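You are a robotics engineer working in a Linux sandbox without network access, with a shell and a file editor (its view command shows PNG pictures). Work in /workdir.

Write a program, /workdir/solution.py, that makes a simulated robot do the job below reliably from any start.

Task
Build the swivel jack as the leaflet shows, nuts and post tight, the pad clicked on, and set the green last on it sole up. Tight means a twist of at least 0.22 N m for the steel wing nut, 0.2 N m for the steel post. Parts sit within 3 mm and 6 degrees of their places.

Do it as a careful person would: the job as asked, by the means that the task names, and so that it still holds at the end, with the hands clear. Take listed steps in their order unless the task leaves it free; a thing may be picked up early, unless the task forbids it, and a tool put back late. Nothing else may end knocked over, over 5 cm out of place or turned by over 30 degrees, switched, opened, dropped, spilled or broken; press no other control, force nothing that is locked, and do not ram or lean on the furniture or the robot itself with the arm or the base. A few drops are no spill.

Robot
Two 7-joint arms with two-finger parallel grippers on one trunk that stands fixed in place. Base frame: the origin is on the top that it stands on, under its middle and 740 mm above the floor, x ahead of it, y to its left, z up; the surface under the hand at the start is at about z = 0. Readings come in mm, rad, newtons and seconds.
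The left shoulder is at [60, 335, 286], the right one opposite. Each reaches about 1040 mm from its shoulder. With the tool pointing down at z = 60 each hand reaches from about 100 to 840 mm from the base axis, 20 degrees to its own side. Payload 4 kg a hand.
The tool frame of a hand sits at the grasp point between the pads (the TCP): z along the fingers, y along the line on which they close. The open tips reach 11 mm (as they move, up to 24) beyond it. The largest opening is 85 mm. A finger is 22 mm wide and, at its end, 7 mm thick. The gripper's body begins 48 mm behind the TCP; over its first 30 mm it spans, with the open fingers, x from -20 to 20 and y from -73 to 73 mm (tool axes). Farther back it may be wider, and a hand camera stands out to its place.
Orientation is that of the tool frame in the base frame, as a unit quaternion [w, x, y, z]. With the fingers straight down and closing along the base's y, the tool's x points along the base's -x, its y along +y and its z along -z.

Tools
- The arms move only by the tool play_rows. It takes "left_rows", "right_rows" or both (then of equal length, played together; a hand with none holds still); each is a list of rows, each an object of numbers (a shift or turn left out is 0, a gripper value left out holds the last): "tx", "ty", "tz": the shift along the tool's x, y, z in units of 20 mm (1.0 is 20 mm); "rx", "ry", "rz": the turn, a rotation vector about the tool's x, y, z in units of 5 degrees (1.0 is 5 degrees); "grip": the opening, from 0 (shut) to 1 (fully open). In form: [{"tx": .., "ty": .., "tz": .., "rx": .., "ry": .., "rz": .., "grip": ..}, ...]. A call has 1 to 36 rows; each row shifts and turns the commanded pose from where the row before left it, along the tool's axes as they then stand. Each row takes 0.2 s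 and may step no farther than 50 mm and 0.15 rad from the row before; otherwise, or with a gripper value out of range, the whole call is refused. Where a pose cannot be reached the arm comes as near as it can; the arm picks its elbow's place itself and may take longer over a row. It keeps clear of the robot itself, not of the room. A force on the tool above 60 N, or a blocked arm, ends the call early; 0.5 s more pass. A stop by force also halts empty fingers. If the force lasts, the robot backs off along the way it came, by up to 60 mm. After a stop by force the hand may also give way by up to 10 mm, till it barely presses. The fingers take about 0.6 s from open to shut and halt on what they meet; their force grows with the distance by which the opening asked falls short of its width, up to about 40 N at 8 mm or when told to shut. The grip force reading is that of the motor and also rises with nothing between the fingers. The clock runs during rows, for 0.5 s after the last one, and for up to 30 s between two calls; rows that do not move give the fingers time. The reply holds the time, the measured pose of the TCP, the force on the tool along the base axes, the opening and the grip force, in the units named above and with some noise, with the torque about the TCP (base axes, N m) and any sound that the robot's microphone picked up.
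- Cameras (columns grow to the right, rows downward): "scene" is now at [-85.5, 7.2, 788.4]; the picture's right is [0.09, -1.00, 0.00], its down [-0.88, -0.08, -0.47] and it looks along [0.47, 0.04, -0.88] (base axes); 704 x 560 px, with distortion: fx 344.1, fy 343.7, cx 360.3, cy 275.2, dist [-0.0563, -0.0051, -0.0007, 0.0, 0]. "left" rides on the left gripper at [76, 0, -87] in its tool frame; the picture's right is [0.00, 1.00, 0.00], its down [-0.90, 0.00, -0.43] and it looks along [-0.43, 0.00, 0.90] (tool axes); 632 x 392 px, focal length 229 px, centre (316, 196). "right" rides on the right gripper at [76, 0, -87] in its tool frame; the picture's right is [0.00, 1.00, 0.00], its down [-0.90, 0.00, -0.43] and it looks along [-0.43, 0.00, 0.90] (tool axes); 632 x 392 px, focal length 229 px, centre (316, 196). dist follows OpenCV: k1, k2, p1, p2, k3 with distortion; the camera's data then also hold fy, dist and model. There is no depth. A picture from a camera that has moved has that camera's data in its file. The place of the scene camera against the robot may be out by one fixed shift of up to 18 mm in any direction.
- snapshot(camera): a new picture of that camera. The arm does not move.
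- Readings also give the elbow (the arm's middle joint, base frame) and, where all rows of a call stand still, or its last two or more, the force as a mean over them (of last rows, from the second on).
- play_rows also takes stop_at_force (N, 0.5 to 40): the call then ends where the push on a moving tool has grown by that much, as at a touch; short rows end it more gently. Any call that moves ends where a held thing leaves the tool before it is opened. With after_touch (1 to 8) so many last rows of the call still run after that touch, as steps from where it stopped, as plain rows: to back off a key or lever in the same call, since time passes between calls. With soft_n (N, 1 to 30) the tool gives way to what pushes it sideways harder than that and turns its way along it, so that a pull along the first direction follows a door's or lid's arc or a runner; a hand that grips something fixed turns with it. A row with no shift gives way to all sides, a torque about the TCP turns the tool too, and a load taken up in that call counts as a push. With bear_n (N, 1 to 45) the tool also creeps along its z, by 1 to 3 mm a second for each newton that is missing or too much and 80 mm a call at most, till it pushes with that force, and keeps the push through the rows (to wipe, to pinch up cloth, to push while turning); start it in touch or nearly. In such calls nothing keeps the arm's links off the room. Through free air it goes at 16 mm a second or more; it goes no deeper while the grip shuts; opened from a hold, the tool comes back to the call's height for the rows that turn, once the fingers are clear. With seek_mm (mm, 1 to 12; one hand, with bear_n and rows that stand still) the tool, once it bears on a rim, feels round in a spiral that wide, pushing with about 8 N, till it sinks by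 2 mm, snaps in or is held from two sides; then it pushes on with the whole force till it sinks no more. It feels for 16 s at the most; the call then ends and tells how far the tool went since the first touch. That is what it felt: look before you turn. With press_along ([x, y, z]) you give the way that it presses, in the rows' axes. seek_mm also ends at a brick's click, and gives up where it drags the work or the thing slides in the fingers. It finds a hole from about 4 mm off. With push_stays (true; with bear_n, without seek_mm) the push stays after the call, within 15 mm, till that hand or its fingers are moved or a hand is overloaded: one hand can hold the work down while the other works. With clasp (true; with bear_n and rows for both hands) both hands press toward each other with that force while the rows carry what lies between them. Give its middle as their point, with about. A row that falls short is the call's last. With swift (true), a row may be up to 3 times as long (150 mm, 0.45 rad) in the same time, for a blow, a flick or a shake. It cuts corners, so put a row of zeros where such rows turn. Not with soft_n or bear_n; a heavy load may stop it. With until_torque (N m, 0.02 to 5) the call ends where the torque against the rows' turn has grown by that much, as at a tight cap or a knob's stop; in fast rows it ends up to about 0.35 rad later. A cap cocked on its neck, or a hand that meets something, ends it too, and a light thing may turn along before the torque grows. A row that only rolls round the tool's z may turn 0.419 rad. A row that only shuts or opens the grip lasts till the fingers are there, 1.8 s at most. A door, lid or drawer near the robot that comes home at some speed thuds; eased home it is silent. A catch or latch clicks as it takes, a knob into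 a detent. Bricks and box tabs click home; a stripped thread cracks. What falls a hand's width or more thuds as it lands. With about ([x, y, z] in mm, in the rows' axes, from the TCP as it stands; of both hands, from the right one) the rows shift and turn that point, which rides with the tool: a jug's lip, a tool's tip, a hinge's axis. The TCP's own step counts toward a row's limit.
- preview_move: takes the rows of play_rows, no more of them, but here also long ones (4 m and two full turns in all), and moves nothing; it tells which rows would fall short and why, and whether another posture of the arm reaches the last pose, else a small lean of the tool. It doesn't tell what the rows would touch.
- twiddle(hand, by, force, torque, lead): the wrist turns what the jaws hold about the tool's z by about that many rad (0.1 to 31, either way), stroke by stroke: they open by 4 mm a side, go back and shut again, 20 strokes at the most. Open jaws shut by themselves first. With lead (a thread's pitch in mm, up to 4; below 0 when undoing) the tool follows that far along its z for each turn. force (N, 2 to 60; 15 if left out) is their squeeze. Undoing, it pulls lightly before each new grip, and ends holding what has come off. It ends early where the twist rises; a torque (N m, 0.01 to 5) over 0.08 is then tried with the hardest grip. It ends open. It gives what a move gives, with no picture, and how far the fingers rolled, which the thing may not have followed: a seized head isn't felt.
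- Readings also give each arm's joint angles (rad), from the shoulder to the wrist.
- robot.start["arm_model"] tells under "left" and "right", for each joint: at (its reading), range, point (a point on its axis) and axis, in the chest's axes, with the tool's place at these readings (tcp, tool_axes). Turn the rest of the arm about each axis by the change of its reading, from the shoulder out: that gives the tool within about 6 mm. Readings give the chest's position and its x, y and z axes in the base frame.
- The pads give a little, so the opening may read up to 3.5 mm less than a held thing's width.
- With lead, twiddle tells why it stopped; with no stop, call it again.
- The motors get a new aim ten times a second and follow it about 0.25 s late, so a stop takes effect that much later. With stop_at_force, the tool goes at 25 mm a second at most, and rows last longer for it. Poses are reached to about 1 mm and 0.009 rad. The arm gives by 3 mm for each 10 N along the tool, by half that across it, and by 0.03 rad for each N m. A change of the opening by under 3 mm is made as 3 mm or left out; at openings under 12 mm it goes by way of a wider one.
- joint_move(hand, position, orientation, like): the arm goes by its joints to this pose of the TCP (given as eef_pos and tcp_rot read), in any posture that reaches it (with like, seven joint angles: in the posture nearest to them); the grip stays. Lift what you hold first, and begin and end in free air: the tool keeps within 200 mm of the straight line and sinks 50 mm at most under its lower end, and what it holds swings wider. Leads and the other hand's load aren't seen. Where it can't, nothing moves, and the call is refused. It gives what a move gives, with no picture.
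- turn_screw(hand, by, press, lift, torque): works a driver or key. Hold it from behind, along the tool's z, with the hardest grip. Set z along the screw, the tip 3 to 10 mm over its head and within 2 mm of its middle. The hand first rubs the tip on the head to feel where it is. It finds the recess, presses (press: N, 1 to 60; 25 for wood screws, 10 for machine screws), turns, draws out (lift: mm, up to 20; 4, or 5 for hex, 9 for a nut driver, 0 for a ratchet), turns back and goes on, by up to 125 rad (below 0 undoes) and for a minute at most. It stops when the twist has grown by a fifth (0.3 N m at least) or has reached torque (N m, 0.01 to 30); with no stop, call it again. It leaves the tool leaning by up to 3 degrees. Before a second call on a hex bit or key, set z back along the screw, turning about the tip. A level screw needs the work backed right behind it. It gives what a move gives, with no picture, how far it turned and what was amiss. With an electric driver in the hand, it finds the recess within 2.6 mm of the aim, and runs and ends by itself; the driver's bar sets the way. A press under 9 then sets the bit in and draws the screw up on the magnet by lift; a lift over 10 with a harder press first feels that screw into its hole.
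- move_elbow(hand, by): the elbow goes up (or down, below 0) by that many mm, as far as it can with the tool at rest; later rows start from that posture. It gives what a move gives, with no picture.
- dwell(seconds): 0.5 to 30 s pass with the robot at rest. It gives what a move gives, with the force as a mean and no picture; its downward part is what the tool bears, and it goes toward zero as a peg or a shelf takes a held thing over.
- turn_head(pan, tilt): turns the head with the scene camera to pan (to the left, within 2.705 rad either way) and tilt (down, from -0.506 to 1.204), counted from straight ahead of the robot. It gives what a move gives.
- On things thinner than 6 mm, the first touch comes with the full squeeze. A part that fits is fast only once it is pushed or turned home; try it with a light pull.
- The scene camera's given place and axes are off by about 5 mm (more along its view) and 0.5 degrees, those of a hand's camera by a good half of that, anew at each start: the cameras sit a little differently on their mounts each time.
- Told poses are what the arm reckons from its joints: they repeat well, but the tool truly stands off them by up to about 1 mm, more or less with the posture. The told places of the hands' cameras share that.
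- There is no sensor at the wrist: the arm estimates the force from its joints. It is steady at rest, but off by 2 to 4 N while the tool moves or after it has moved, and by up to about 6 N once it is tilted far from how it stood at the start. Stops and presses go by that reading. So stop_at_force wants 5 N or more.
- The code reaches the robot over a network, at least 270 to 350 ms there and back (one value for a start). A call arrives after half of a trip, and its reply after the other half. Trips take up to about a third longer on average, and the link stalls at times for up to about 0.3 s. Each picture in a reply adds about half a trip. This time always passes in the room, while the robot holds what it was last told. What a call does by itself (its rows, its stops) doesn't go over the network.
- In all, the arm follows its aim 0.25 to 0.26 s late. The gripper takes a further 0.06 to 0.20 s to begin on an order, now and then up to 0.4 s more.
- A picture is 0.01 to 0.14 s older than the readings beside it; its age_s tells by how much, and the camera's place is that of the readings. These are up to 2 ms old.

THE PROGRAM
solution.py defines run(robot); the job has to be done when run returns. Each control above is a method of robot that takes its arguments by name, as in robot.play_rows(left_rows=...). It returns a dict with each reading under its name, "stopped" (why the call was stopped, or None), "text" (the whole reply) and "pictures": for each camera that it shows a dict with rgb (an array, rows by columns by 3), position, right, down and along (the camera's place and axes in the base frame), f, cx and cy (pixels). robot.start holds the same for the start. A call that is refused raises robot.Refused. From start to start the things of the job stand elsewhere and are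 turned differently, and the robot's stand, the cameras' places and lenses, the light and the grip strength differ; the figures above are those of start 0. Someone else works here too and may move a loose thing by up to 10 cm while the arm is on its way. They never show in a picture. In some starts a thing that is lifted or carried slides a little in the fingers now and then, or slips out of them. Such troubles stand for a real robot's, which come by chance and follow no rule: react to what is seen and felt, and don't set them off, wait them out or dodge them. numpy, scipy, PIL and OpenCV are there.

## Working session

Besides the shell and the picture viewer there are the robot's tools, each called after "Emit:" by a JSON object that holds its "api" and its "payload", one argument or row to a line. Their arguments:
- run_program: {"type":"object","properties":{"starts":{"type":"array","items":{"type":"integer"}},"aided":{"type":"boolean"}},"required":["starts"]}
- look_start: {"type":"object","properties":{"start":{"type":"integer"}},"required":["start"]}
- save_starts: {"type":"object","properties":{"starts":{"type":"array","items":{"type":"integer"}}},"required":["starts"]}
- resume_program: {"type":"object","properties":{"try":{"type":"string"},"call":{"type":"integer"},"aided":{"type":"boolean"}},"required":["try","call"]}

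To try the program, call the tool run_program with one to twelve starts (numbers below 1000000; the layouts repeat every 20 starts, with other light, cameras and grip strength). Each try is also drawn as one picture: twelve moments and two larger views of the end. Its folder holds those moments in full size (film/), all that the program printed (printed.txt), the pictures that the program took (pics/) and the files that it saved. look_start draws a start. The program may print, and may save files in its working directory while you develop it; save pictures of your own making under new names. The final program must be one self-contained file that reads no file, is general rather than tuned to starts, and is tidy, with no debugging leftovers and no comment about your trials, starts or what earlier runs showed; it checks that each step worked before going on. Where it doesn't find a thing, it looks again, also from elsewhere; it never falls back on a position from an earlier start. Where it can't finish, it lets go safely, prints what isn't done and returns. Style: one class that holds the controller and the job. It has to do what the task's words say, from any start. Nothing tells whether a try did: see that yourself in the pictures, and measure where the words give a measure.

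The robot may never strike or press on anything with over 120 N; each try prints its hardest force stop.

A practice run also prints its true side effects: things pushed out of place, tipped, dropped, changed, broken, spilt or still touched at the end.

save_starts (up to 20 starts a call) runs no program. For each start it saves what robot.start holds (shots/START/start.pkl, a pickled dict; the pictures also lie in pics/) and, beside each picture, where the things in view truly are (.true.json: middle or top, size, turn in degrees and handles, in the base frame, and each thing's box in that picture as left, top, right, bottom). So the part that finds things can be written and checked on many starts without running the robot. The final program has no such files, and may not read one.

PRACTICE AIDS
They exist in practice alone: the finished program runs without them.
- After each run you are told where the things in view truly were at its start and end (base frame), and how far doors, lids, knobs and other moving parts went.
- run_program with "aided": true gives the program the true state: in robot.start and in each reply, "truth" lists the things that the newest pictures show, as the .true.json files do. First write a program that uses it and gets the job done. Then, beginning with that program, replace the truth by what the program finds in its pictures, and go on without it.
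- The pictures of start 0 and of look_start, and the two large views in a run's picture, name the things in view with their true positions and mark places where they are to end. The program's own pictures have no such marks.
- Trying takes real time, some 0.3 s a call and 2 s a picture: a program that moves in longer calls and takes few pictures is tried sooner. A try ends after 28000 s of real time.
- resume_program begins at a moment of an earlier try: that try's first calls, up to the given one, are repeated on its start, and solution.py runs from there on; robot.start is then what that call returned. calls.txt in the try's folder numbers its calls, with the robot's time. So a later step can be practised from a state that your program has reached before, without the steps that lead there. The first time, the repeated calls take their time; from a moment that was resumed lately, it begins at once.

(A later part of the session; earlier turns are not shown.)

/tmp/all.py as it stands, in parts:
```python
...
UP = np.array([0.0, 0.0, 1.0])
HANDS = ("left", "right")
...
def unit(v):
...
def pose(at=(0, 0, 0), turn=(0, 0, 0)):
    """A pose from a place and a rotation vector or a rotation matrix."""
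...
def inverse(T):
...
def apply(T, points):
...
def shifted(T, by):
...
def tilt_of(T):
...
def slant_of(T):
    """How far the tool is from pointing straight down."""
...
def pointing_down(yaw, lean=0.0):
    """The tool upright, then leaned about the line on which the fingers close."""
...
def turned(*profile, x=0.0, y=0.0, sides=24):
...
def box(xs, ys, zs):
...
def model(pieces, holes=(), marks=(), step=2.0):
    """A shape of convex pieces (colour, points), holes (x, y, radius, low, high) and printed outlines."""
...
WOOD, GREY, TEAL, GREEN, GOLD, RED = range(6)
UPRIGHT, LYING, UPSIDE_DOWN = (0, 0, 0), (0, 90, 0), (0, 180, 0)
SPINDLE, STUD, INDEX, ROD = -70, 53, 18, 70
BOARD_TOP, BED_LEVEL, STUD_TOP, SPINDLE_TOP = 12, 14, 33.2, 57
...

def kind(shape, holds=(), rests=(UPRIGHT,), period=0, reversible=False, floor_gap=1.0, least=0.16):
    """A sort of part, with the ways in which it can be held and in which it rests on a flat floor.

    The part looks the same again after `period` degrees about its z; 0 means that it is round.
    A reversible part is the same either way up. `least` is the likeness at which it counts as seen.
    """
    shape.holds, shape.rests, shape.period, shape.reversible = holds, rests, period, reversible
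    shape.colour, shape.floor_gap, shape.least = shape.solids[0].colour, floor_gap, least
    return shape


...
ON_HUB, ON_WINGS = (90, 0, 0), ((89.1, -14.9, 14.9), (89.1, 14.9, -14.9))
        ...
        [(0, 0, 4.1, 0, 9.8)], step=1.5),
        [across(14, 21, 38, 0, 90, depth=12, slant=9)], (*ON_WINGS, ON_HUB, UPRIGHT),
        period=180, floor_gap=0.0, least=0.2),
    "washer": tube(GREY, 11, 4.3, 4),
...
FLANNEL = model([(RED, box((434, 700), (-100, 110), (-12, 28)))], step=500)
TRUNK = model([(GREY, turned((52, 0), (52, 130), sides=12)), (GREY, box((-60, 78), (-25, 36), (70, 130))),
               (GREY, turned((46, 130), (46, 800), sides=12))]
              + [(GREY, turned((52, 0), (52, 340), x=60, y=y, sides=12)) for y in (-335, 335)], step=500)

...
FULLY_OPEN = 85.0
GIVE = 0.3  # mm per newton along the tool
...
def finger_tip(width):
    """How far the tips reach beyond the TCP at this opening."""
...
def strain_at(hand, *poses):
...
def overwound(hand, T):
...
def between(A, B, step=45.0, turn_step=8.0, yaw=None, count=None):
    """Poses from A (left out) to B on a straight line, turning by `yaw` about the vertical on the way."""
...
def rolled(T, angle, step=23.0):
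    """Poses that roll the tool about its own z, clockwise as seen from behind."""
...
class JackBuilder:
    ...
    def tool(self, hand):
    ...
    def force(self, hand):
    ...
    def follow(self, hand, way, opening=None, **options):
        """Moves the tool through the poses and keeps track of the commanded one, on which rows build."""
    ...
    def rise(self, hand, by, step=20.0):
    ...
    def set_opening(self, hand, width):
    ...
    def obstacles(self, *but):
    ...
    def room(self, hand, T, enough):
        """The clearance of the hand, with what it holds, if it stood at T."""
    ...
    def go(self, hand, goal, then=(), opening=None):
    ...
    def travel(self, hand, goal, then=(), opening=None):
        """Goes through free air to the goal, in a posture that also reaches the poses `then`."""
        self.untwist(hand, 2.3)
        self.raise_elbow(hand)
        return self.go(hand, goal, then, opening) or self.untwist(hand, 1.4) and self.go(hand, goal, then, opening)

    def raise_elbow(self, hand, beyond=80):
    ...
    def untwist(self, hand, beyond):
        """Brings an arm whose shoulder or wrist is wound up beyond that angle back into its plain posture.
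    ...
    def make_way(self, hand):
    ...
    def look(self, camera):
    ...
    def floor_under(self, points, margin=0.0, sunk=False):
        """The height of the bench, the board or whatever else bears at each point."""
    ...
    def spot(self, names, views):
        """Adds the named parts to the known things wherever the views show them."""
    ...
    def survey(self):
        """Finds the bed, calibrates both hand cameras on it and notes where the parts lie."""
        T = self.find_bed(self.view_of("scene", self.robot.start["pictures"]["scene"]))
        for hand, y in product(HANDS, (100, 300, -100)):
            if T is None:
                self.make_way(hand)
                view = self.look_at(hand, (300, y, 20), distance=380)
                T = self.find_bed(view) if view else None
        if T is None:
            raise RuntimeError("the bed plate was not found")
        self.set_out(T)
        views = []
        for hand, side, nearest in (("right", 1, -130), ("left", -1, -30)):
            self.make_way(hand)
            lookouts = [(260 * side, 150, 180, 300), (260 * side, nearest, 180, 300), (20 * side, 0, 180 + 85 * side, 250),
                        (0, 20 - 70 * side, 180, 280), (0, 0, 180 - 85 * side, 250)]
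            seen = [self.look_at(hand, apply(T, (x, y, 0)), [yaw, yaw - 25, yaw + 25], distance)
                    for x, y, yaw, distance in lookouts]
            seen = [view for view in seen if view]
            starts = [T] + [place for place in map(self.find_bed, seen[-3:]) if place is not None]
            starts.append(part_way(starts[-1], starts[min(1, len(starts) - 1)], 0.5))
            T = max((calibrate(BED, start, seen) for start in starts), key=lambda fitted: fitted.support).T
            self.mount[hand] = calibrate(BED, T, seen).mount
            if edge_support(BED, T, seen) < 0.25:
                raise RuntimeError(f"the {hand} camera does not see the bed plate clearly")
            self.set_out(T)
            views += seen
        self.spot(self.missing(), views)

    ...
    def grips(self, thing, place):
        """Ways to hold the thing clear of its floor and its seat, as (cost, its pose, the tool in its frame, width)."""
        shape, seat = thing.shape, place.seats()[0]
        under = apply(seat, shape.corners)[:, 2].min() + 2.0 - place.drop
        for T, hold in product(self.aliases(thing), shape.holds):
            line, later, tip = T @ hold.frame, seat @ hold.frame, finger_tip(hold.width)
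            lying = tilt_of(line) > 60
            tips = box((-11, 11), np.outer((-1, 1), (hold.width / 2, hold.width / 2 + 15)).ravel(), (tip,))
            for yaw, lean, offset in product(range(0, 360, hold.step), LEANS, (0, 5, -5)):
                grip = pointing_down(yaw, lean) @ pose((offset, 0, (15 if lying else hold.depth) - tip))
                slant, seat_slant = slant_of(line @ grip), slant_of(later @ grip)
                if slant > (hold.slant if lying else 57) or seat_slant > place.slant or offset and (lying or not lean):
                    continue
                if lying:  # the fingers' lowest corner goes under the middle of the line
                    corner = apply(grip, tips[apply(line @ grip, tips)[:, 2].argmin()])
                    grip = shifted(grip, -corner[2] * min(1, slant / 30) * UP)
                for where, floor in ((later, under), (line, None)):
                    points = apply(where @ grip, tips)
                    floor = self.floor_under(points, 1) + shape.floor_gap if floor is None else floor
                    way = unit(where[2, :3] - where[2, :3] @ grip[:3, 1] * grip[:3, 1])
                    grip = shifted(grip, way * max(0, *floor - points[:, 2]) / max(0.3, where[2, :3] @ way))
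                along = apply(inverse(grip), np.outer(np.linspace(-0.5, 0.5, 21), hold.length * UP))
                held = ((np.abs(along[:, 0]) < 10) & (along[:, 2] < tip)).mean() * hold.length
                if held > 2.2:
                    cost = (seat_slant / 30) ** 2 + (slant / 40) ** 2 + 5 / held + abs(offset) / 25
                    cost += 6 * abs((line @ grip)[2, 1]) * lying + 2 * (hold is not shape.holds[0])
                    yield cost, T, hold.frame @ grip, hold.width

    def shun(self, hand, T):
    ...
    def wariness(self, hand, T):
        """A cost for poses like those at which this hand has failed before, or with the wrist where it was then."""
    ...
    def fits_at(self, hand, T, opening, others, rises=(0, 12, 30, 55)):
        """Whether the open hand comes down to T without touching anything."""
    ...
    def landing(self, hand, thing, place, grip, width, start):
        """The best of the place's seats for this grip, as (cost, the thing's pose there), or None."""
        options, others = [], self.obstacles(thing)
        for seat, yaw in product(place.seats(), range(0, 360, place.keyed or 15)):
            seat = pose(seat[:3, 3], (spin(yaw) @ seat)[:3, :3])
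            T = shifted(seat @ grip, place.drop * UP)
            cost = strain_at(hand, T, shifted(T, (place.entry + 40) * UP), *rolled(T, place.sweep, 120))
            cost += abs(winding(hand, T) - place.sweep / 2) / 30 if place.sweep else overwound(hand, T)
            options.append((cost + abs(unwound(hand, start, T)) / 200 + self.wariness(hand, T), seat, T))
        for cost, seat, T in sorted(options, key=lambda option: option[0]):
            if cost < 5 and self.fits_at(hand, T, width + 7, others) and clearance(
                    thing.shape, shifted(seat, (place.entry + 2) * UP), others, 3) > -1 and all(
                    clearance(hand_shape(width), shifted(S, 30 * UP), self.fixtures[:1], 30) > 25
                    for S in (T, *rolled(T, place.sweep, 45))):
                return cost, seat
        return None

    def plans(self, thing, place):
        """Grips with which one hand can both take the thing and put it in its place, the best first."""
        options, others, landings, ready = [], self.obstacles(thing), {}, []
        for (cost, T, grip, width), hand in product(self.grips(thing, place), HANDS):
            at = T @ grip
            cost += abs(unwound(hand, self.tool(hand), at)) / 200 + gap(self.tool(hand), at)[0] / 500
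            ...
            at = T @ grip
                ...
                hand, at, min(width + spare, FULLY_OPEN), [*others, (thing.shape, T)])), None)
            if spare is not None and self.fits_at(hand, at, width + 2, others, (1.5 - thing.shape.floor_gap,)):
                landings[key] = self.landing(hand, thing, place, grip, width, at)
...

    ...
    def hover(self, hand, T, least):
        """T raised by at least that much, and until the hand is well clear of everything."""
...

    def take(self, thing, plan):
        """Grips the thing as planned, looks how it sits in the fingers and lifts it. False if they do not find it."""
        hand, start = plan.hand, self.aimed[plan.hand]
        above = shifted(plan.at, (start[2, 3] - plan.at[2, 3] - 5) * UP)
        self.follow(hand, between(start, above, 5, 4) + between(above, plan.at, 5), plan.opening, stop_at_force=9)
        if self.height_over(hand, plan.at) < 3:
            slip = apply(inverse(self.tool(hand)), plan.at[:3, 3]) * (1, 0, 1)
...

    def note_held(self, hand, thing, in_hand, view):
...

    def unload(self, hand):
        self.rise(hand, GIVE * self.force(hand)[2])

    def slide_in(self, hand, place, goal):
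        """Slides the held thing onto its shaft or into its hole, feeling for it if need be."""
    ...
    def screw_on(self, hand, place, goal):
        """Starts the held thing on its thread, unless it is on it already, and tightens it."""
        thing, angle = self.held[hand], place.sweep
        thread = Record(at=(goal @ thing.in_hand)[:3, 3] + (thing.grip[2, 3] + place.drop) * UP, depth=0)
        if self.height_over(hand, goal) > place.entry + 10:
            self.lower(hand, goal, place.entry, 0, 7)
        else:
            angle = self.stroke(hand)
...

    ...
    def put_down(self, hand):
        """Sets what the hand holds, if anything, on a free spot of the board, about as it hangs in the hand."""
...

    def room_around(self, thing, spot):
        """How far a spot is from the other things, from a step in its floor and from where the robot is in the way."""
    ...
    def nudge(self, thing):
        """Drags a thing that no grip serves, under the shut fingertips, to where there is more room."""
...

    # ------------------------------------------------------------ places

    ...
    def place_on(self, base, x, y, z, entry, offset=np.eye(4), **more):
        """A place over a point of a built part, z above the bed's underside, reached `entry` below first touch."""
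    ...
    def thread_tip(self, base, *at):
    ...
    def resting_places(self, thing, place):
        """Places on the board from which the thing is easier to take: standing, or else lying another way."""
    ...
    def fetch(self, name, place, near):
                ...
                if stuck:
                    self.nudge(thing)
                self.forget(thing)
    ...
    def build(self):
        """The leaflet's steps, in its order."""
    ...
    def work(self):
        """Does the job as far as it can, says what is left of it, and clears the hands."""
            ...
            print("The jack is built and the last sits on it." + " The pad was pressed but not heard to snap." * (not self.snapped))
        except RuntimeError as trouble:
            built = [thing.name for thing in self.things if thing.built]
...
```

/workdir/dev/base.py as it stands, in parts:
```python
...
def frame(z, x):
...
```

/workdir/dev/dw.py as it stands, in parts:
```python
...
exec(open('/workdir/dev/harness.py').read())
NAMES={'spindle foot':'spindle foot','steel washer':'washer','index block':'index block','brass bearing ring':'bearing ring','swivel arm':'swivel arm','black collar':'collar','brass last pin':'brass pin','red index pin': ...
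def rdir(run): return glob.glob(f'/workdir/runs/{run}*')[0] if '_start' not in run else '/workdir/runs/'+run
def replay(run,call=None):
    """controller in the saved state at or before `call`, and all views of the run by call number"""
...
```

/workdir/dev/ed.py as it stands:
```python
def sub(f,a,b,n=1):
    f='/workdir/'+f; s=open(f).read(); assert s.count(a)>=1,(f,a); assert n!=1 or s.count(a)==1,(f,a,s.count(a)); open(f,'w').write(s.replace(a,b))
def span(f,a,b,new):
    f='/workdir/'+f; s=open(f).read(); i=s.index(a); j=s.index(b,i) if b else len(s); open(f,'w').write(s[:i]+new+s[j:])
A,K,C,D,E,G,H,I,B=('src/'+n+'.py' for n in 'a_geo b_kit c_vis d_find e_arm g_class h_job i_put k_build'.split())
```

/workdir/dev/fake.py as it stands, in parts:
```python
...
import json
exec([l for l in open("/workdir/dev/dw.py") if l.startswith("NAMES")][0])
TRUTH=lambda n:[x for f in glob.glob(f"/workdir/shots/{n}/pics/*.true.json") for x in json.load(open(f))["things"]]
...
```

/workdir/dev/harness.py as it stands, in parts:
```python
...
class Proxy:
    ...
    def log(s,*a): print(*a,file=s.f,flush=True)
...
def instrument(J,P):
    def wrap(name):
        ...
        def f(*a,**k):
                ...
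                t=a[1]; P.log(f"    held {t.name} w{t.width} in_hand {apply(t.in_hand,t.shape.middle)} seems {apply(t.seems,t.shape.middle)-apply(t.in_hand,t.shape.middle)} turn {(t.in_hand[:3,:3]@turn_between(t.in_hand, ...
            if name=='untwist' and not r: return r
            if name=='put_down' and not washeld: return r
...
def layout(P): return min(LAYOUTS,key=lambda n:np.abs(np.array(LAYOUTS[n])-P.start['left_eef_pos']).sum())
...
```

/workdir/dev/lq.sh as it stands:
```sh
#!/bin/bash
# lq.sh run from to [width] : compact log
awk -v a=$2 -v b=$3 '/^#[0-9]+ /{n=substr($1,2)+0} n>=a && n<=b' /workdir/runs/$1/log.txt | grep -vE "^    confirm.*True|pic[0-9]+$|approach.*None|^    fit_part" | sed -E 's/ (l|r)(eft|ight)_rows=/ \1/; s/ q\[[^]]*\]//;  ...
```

View /workdir/view/a.png

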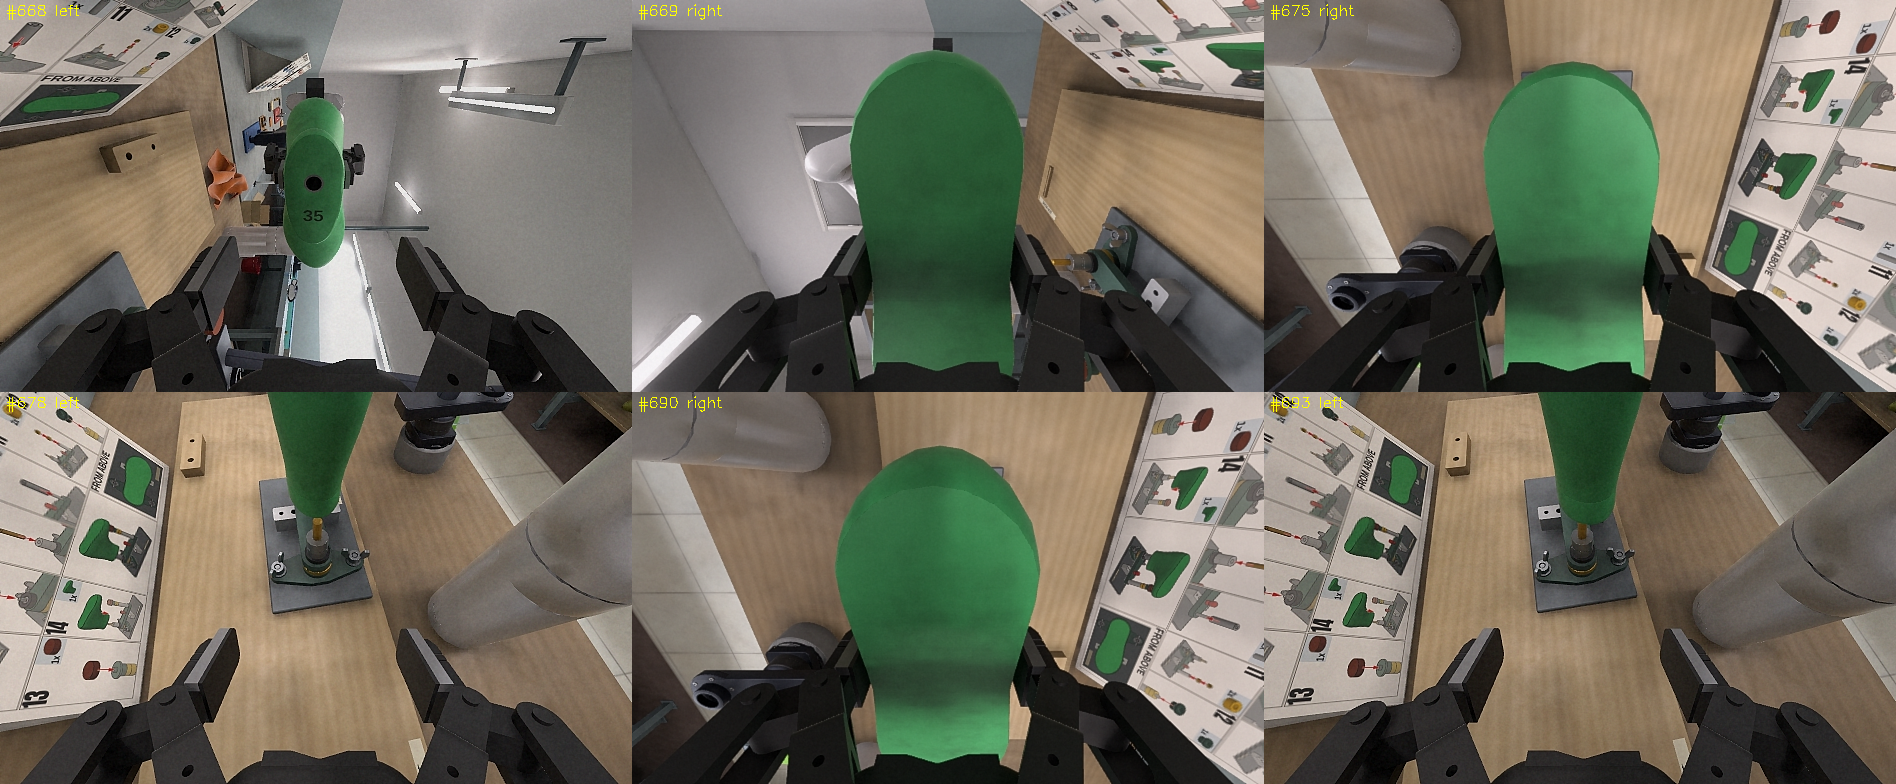

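```bash
cd /workdir && dev/lq.sh 017_start26 672 700 150 | grep -v "^ refit\|confirm"; for n in 20 22; do grep -B2 -m1 "until_torque=0.7" runs/017_start$n/log.txt | grep "^#.* q\[" | sed -E 's/ p\[.* q/ q/'; done; for n in 20 21 22 25 26; do grep -A14 "hand_over" runs/017_start$n/log.txt | grep -E "regard|lower|seek" | cut -c1-90| tr '\n' ' '; echo; done
```

```text
 approach <last [519. 469.4 12. 81.3] s0.18> . -> <plan left c9.8 at[511.8 421.8 116.3] lean0 slant0 open63.5> 
#674 t1303 l14 sf=9 p[511.7,421.9,113.5] F[-2.3,0.8,-0.4] Mz0.16 w63.2 
#675 t1305 l1 p[511.6,422.2,113.5] F[-1.2,0.3,-0.4] Mz0.14 w45.5 
 held last w45.5 in_hand [48.5 -0.2 47. ] seems [0.4 0. -0.6] turn 0.3
#677 t1307 l3 p[511.1,421.9,153.2] F[-0.7,0.1,-4.6] Mz0.05 w45.5 
 take -> True 
#679 t1310 l36 p[491.9,334.0,298.2] F[-1.8,-0.7,-1.8] Mz0.16 w23.9 heard: thud r12 the held thing left the tool
 hand_over <plan left c9.8 at[511.8 421.8 116.3] lean0 slant0 open63.5> . -> None 
#680 t1311 l1 p[491.9,333.9,298.1] F[-1.8,0.1,-1.7] Mz0.14 w0.0 
 put_down left -> None 
#682 t1315 l15 p[466.7,512.0,155.6] F[-2.3,0.4,-3.9] Mz0.03 w85.1 
 spot -> None <last [514.9 396.7 12. 60.1] s0.20>
#685 t1320 l16 p[490.9,355.2,181.6] F[-0.7,1.7,-0.5] Mz0.26 w85.1 
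 approach <last [515.8 399.1 12. 60.3] s0.17> . -> <plan left c9.7 at[492.1 357.4 116.3] lean0 slant0 open63.5> 
#688 t1325 l15 sf=9 p[491.7,356.9,116.9] F[-0.1,-0.2,0.0] Mz0.08 w63.2 
#689 t1327 l1 p[492.2,357.3,117.0] F[-2.4,1.8,-1.8] Mz-0.05 w45.2 
 held last w45.2 in_hand [48.3 -0.4 50.3] seems [0.1 0. -0.1] turn 0.0
#691 t1329 l3 p[491.7,357.4,157.1] F[-0.5,0.5,-5.2] Mz0.11 w45.2 
 take -> True 
#693 t1337 l36 p[447.1,140.1,300.6] F[-1.9,3.2,-5.5] Mz0.21 w45.2 
#694 t1338 l2 p[446.2,140.0,300.1] F[-0.7,1.7,-6.3] Mz-0.06 w45.2 
#697 t1346 r29 p[463.7,-29.7,303.3] F[1.1,-3.0,1.6] Mz0.01 w85.1 
#699 t1350 r16 sf=10 p[464.3,48.2,301.2] F[0.9,-2.8,1.1] Mz0.09 w85.1 
#700 t1352 r1 p[464.5,48.1,301.4] F[0.3,-2.0,1.3] Mz0.05 w66.1 
#187 t356 c0 move_elbow hand=right by=156.05484257108816 q[1.1, 0.7, -0.2, 1.7, 0.2, 0.8, 1.4] 
#188 t358 c0  right_rows=1 q[1.1, 0.7, -0.2, 1.7, 0.2, 0.8, 1.4] 
#190 t361 c0  right_rows=8 until_torque=0.7 q[1.8, 0.8, 0.9, 1.7, -0.8, 1.0, -0.9] 
#180 t317 c0  left_rows=10 q[0.7, 0.3, 0.0, 2.5, -0.0, 0.3, -1.4] 
#181 t318 c0  left_rows=1 q[0.7, 0.3, 0.0, 2.5, -0.0, 0.3, -1.4] 
#183 t322 c0  left_rows=8 until_torque=0.7 q[-0.2, 0.7, -1.2, 2.5, 1.1, 0.7, 0.4] 
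    regard last still [ 0.1  0.  -1.4] turn -0.2 sup 0.22     lower h=-0.4 of 28 off(tool) [1.2 0.3] 
    regard last still [-0.3  0.2  0.1] turn -0.3 sup 0.31     lower h=2.0 of 28 off(tool) [ 0.  -1.2] 
    regard last still [-0.1  0.3 -0.8] turn -0.1 sup 0.24     lower h=1.6 of 28 off(tool) [ 0.5 -0.3] 
    regard last still [ 0.1  0.  -0.8] turn -0.1 sup 0.37     lower h=1.7 of 28 off(tool) [ 0.4 -0.3] 
    regard last still [ 0.4 -0.   0.4] turn 0.2 sup 0.29     lower h=1.2 of 28 off(tool) [ 0.1 -0.3] 
```

```bash
cd /workdir && cp -r src src_017 && cat > /tmp/e2.py <<'E'
exec(open('/workdir/dev/ed.py').read())
# trunk margin, floor gap
span(K,"TRUNK = model(","              + [(GREY, turned((52, 0), (52, 340)",'''TRUNK = model([(GREY, turned((58, 0), (58, 136), sides=12)), (GREY, box((-66, 85), (-32, 43), (64, 136))),
               (GREY, turned((53, 136), (53, 800), sides=12))]
''')
sub(H,"self.fixtures[:1], 30) > 25","self.fixtures[:1], 30) > 18")
sub(K,"reversible=False, floor_gap=1.0, least=0.16):","reversible=False, least=0.16):")
sub(K,"shape.colour, shape.floor_gap, shape.least = shape.solids[0].colour, floor_gap, least","shape.colour, shape.least = shape.solids[0].colour, least")
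sub(K,'''depth=12, slant=9)], (*ON_WINGS, ON_HUB, UPRIGHT),
        period=180, floor_gap=0.0, least=0.2),''','''depth=12, slant=14)], (*ON_WINGS, ON_HUB, UPRIGHT), period=180, least=0.2),''')
sub(H,"self.floor_under(points, 1) + shape.floor_gap if","self.floor_under(points, 1) + 1 if")
sub(H,"(1.5 - thing.shape.floor_gap,)","(0.5,)")
# screwing height
sub(I,'''        thing, angle = self.held[hand], place.sweep
        thread = Record(at=(goal @ thing.in_hand)[:3, 3] + (thing.grip[2, 3] + place.drop) * UP, depth=0)
''','''        thing, angle = self.held[hand], place.sweep
        hold = thing.shape.holds[0]
        thing.grip = pose((hold.frame[2, 3] - hold.depth + finger_tip(hold.width)) * UP, thing.grip[:3, :3])
        thread = Record(at=(goal @ thing.in_hand)[:3, 3] + (thing.grip[2, 3] + place.drop) * UP, depth=0)
''')
# levelling
sub(I,'''    def take(self, thing, plan):
        """Grips the thing as planned, looks how it sits in the fingers and lifts it. False if they do not find it."""
        hand, start = plan.hand, self.aimed[plan.hand]
        above = shifted(plan.at, (start[2, 3] - plan.at[2, 3] - 5) * UP)
        self.follow(hand, between(start, above, 5, 4) + between(above, plan.at, 5), plan.opening, stop_at_force=9)
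        if self.height_over''','''    def descend(self, hand, goal, opening):
        """Comes straight down to the goal with the fingers at that opening, unless they meet something."""
        start = self.aimed[hand]
        above = shifted(goal, (start[2, 3] - goal[2, 3] - 5) * UP)
        self.follow(hand, between(start, above, 5, 4) + between(above, goal, 5), opening, stop_at_force=9)

    def level_wings(self, nut, plan):
        """Rolls a lying wing nut under the fingertips until its wings are level, or it would turn over in the grip."""
        rolls_by = 8 * nut.T[2, 0] * unit(nut.T[:3, 0] * (1, 1, 0))
        self.descend(plan.hand, shifted(plan.at, rolls_by / 2 + 10 * UP), 26)
        self.set_opening(plan.hand, plan.opening)
        plan.at = shifted(plan.at, 0.7 * rolls_by)

    def take(self, thing, plan):
        """Grips the thing as planned, looks how it sits in the fingers and lifts it. False if they do not find it."""
        hand = plan.hand
        if thing.name == "wing nut" and abs(tilt_of(thing.T) - 90) < 12:
            self.level_wings(thing, plan)
        self.descend(hand, plan.at, plan.opening)
        if self.height_over''')
sub(I,'''    def unload(self, hand):
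        self.rise(hand, GIVE * self.force(hand)[2])

''','')
span(I,"    def room_around(self","    # ------------------------------------------------------------ places",'''    def pinches(self, thing):
        """Ways to close the fingers on the thing's body just anyhow, as (cost, hand, the tool's pose, width)."""
        points, body = apply(thing.T, thing.shape.skin), apply(thing.T, thing.shape.solids[0].corners.mean(0))
        for yaw, lean, aside in product(range(0, 360, 15), (0, 15, -15, 30, -30), (0, 6, -6)):
            T = shifted(pointing_down(yaw, lean), body) @ pose((aside, 0, -17))
            local = apply(inverse(T), points)
            sides = np.percentile(local[np.abs(local[:, 0]) < 13, 1], (0, 100))
            T, width = T @ pose((0, sides.mean(), 0)), np.ptp(sides)
            if width < FULLY_OPEN - 10:
                tips = apply(T, box((-11, 11), (-width / 2 - 12, 0, width / 2 + 12), (finger_tip(0.7 * width),)))
                lift = (self.floor_under(tips, 1) + 1.5 - tips[:, 2]).max()
                depth = body[2] + 5 - tips[:, 2].min() - lift
                for hand in HANDS if depth > 1 else ():
                    at = shifted(T, lift * UP)
                    cost = width / 6 + 20 / depth + abs(lean) / 20 + abs(aside) / 8 + overwound(hand, at)
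                    yield cost + strain_at(hand, at, shifted(at, 60 * UP)) + 2 * self.wariness(hand, at), hand, at, width

    def shift(self, thing):
        """Takes a thing that no proper grip serves from whichever side there is room, and lays it on a free spot."""
        options = ((hand, at, width) for cost, hand, at, width in sorted(self.pinches(thing), key=lambda way: way[0])
                   if cost < np.inf and self.fits_at(hand, at, width + 10, self.obstacles()))
        for hand, at, width in islice(options, 8):
            self.make_way(hand)
            self.shun(hand, at)
            if self.travel(hand, self.hover(hand, at, 50), [at], width + 10):
                self.descend(hand, at, width + 10)
                self.set_opening(hand, 0)
                if self.width(hand) > 2.5:
                    self.note_held(hand, thing, inverse(self.tool(hand)) @ thing.T, self.look(hand))
                self.rise(hand, 40, 10)
                self.put_down(hand)
                return

''')
sub(I,"self.nudge(thing)","self.shift(thing)")
sub(G,'''        return self.go(hand, goal, then, opening) or self.untwist(hand, 1.4) and self.go(hand, goal, then, opening)
''','''        return (self.go(hand, goal, then, opening) or self.unroll(hand) and self.go(hand, goal, then, opening)
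                or self.untwist(hand, 1.4) and self.go(hand, goal, then, opening))

    def unroll(self, hand):
        """Turns a wrist that is near the end of its roll back toward the middle."""
        roll = self.reading[hand + "_joint angles"][6] * (1 if hand == "left" else -1)
        way = rolled(self.aimed[hand], -75 * np.sign(roll), 15)
        return abs(roll) > 2.2 and all(self.room(hand, T, 11) > 10 for T in way) and not self.follow(hand, way)
''')
sub(H,'''            seen = [view for view in seen if view]
''','''            seen = [view for view in seen if view]
            if len(seen) < 3:
                raise RuntimeError(f"the {hand} hand does not get over the bed plate")
''')
sub(B,"except RuntimeError as trouble:","except Exception as trouble:")
E
python3 /tmp/e2.py && sed -i "s/'nudge'/'shift','level_wings','unroll'/; s/if name=='untwist' and not r/if name in('untwist','unroll') and not r/" dev/harness.py && cat > dev/s_full.py <<'E'
def script(J,P):
    P.log("layout",layout(P)); build=J.build
    def traced():
        try: build()
        except Exception: P.log(traceback.format_exc()); raise
    J.build=traced; J.work()
E
cat > /tmp/t4.py <<'E'
exec(open('/workdir/dev/dw.py').read())
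import re
# plans / pinches for the small parts of every layout seen so far, old and new trunk
for run in sorted(glob.glob('runs/017_start2[0-8]'))+['runs/016_start9','runs/016_start17']:
    J,V=replay(run[5:],0); out=[]
    for t in list(J.things):
        if t.name in ('bed','last','swivel arm','spindle foot','index block','washer') or t.T[0,3]>215: continue
        place=J.place_on(J.bed,0,0,60,20)
        if t.name=='wing nut': place=J.place_on(J.thread_tip(J.bed,SPINDLE,53,STUD_TOP),0,0,24,9,slant=1,sweep=180,drop=7.5,fine=True)
        t0=time.time(); p=None
        for k,target in enumerate(chain([place],J.resting_places(t,place))):
            p=next(J.plans(t,target),None)
            if p: break
        t1=time.time()
        o=next(((round(c,1),h[0],round(slant_of(at)),round(w)) for c,h,at,w in sorted(J.pinches(t),key=lambda w:w[0]) if c<np.inf and J.fits_at(h,at,w+10,J.obstacles())),None)
        out.append(f"{t.name}({t.T[0,3]:.0f},{t.T[1,3]:.0f}) {f'k{k}c{p.cost:.1f}' if p else 'NONE'} {o if not p or t.name=='wing nut' else ''}".replace('np.float64',''))
    print(run[5:],'; '.join(out))
E
timeout 570 python3 /tmp/t4.py
```

```text
017_start20 bearing ring(174,-301) k0c3.4 ; post(129,-88) k0c1.9 ; wing nut(183,-111) k1c6.0 ((5.4), 'l', 0, 22)
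017_start21 bearing ring(188,-192) k0c3.5 ; spacer(19,109) k0c3.4 ; collar(170,-40) k0c2.2 
017_start22 spacer(166,37) k0c2.0 ; bearing ring(140,-191) k0c2.7 ; spacer(215,-114) k0c3.5 
017_start23 spacer(111,39) k0c3.4 ; bearing ring(124,-201) k0c2.7 ; post(171,-63) k0c1.6 
017_start24 spacer(129,-114) k0c2.5 ; bearing ring(73,-212) k0c2.8 ; spacer(159,-30) k0c4.1 
017_start25 post(117,73) k0c2.2 ; wing nut(201,-69) k1c5.8 ((5.2), 'l', 0, 21); collar(128,-82) k0c2.5 ; wing nut(132,11) NONE ((6.0), 'l', 15, 21)
017_start26 spacer(107,38) k0c4.2 ; bearing ring(119,-194) k0c2.7 ; post(181,-167) k0c2.2 ; wing nut(207,28) NONE ((6.5), 'r', 0, 24)
017_start27 spacer(204,-63) k0c2.2 ; wing nut(166,-130) k1c7.2 ((7.7), 'l', 0, 36); post(196,-142) k0c7.5 
017_start28 bearing ring(18,-197) k0c2.8 ; wing nut(187,-156) k1c6.0 ((5.4), 'l', 0, 22); wing nut(116,-1) NONE ((7.7), 'r', 30, 27); collar(159,-71) k0c3.0 
016_start9 spacer(177,-114) k0c1.6 ; bearing ring(176,-300) k0c2.6 ; spacer(165,-212) k0c3.3 ; collar(97,-205) k0c2.0 
016_start17 spacer(187,-15) k0c1.3 ; bearing ring(92,-186) k0c1.8 ; spacer(125,-38) k0c1.9 ; wing nut(189,88) NONE ((7.4), 'r', 0, 34)
```

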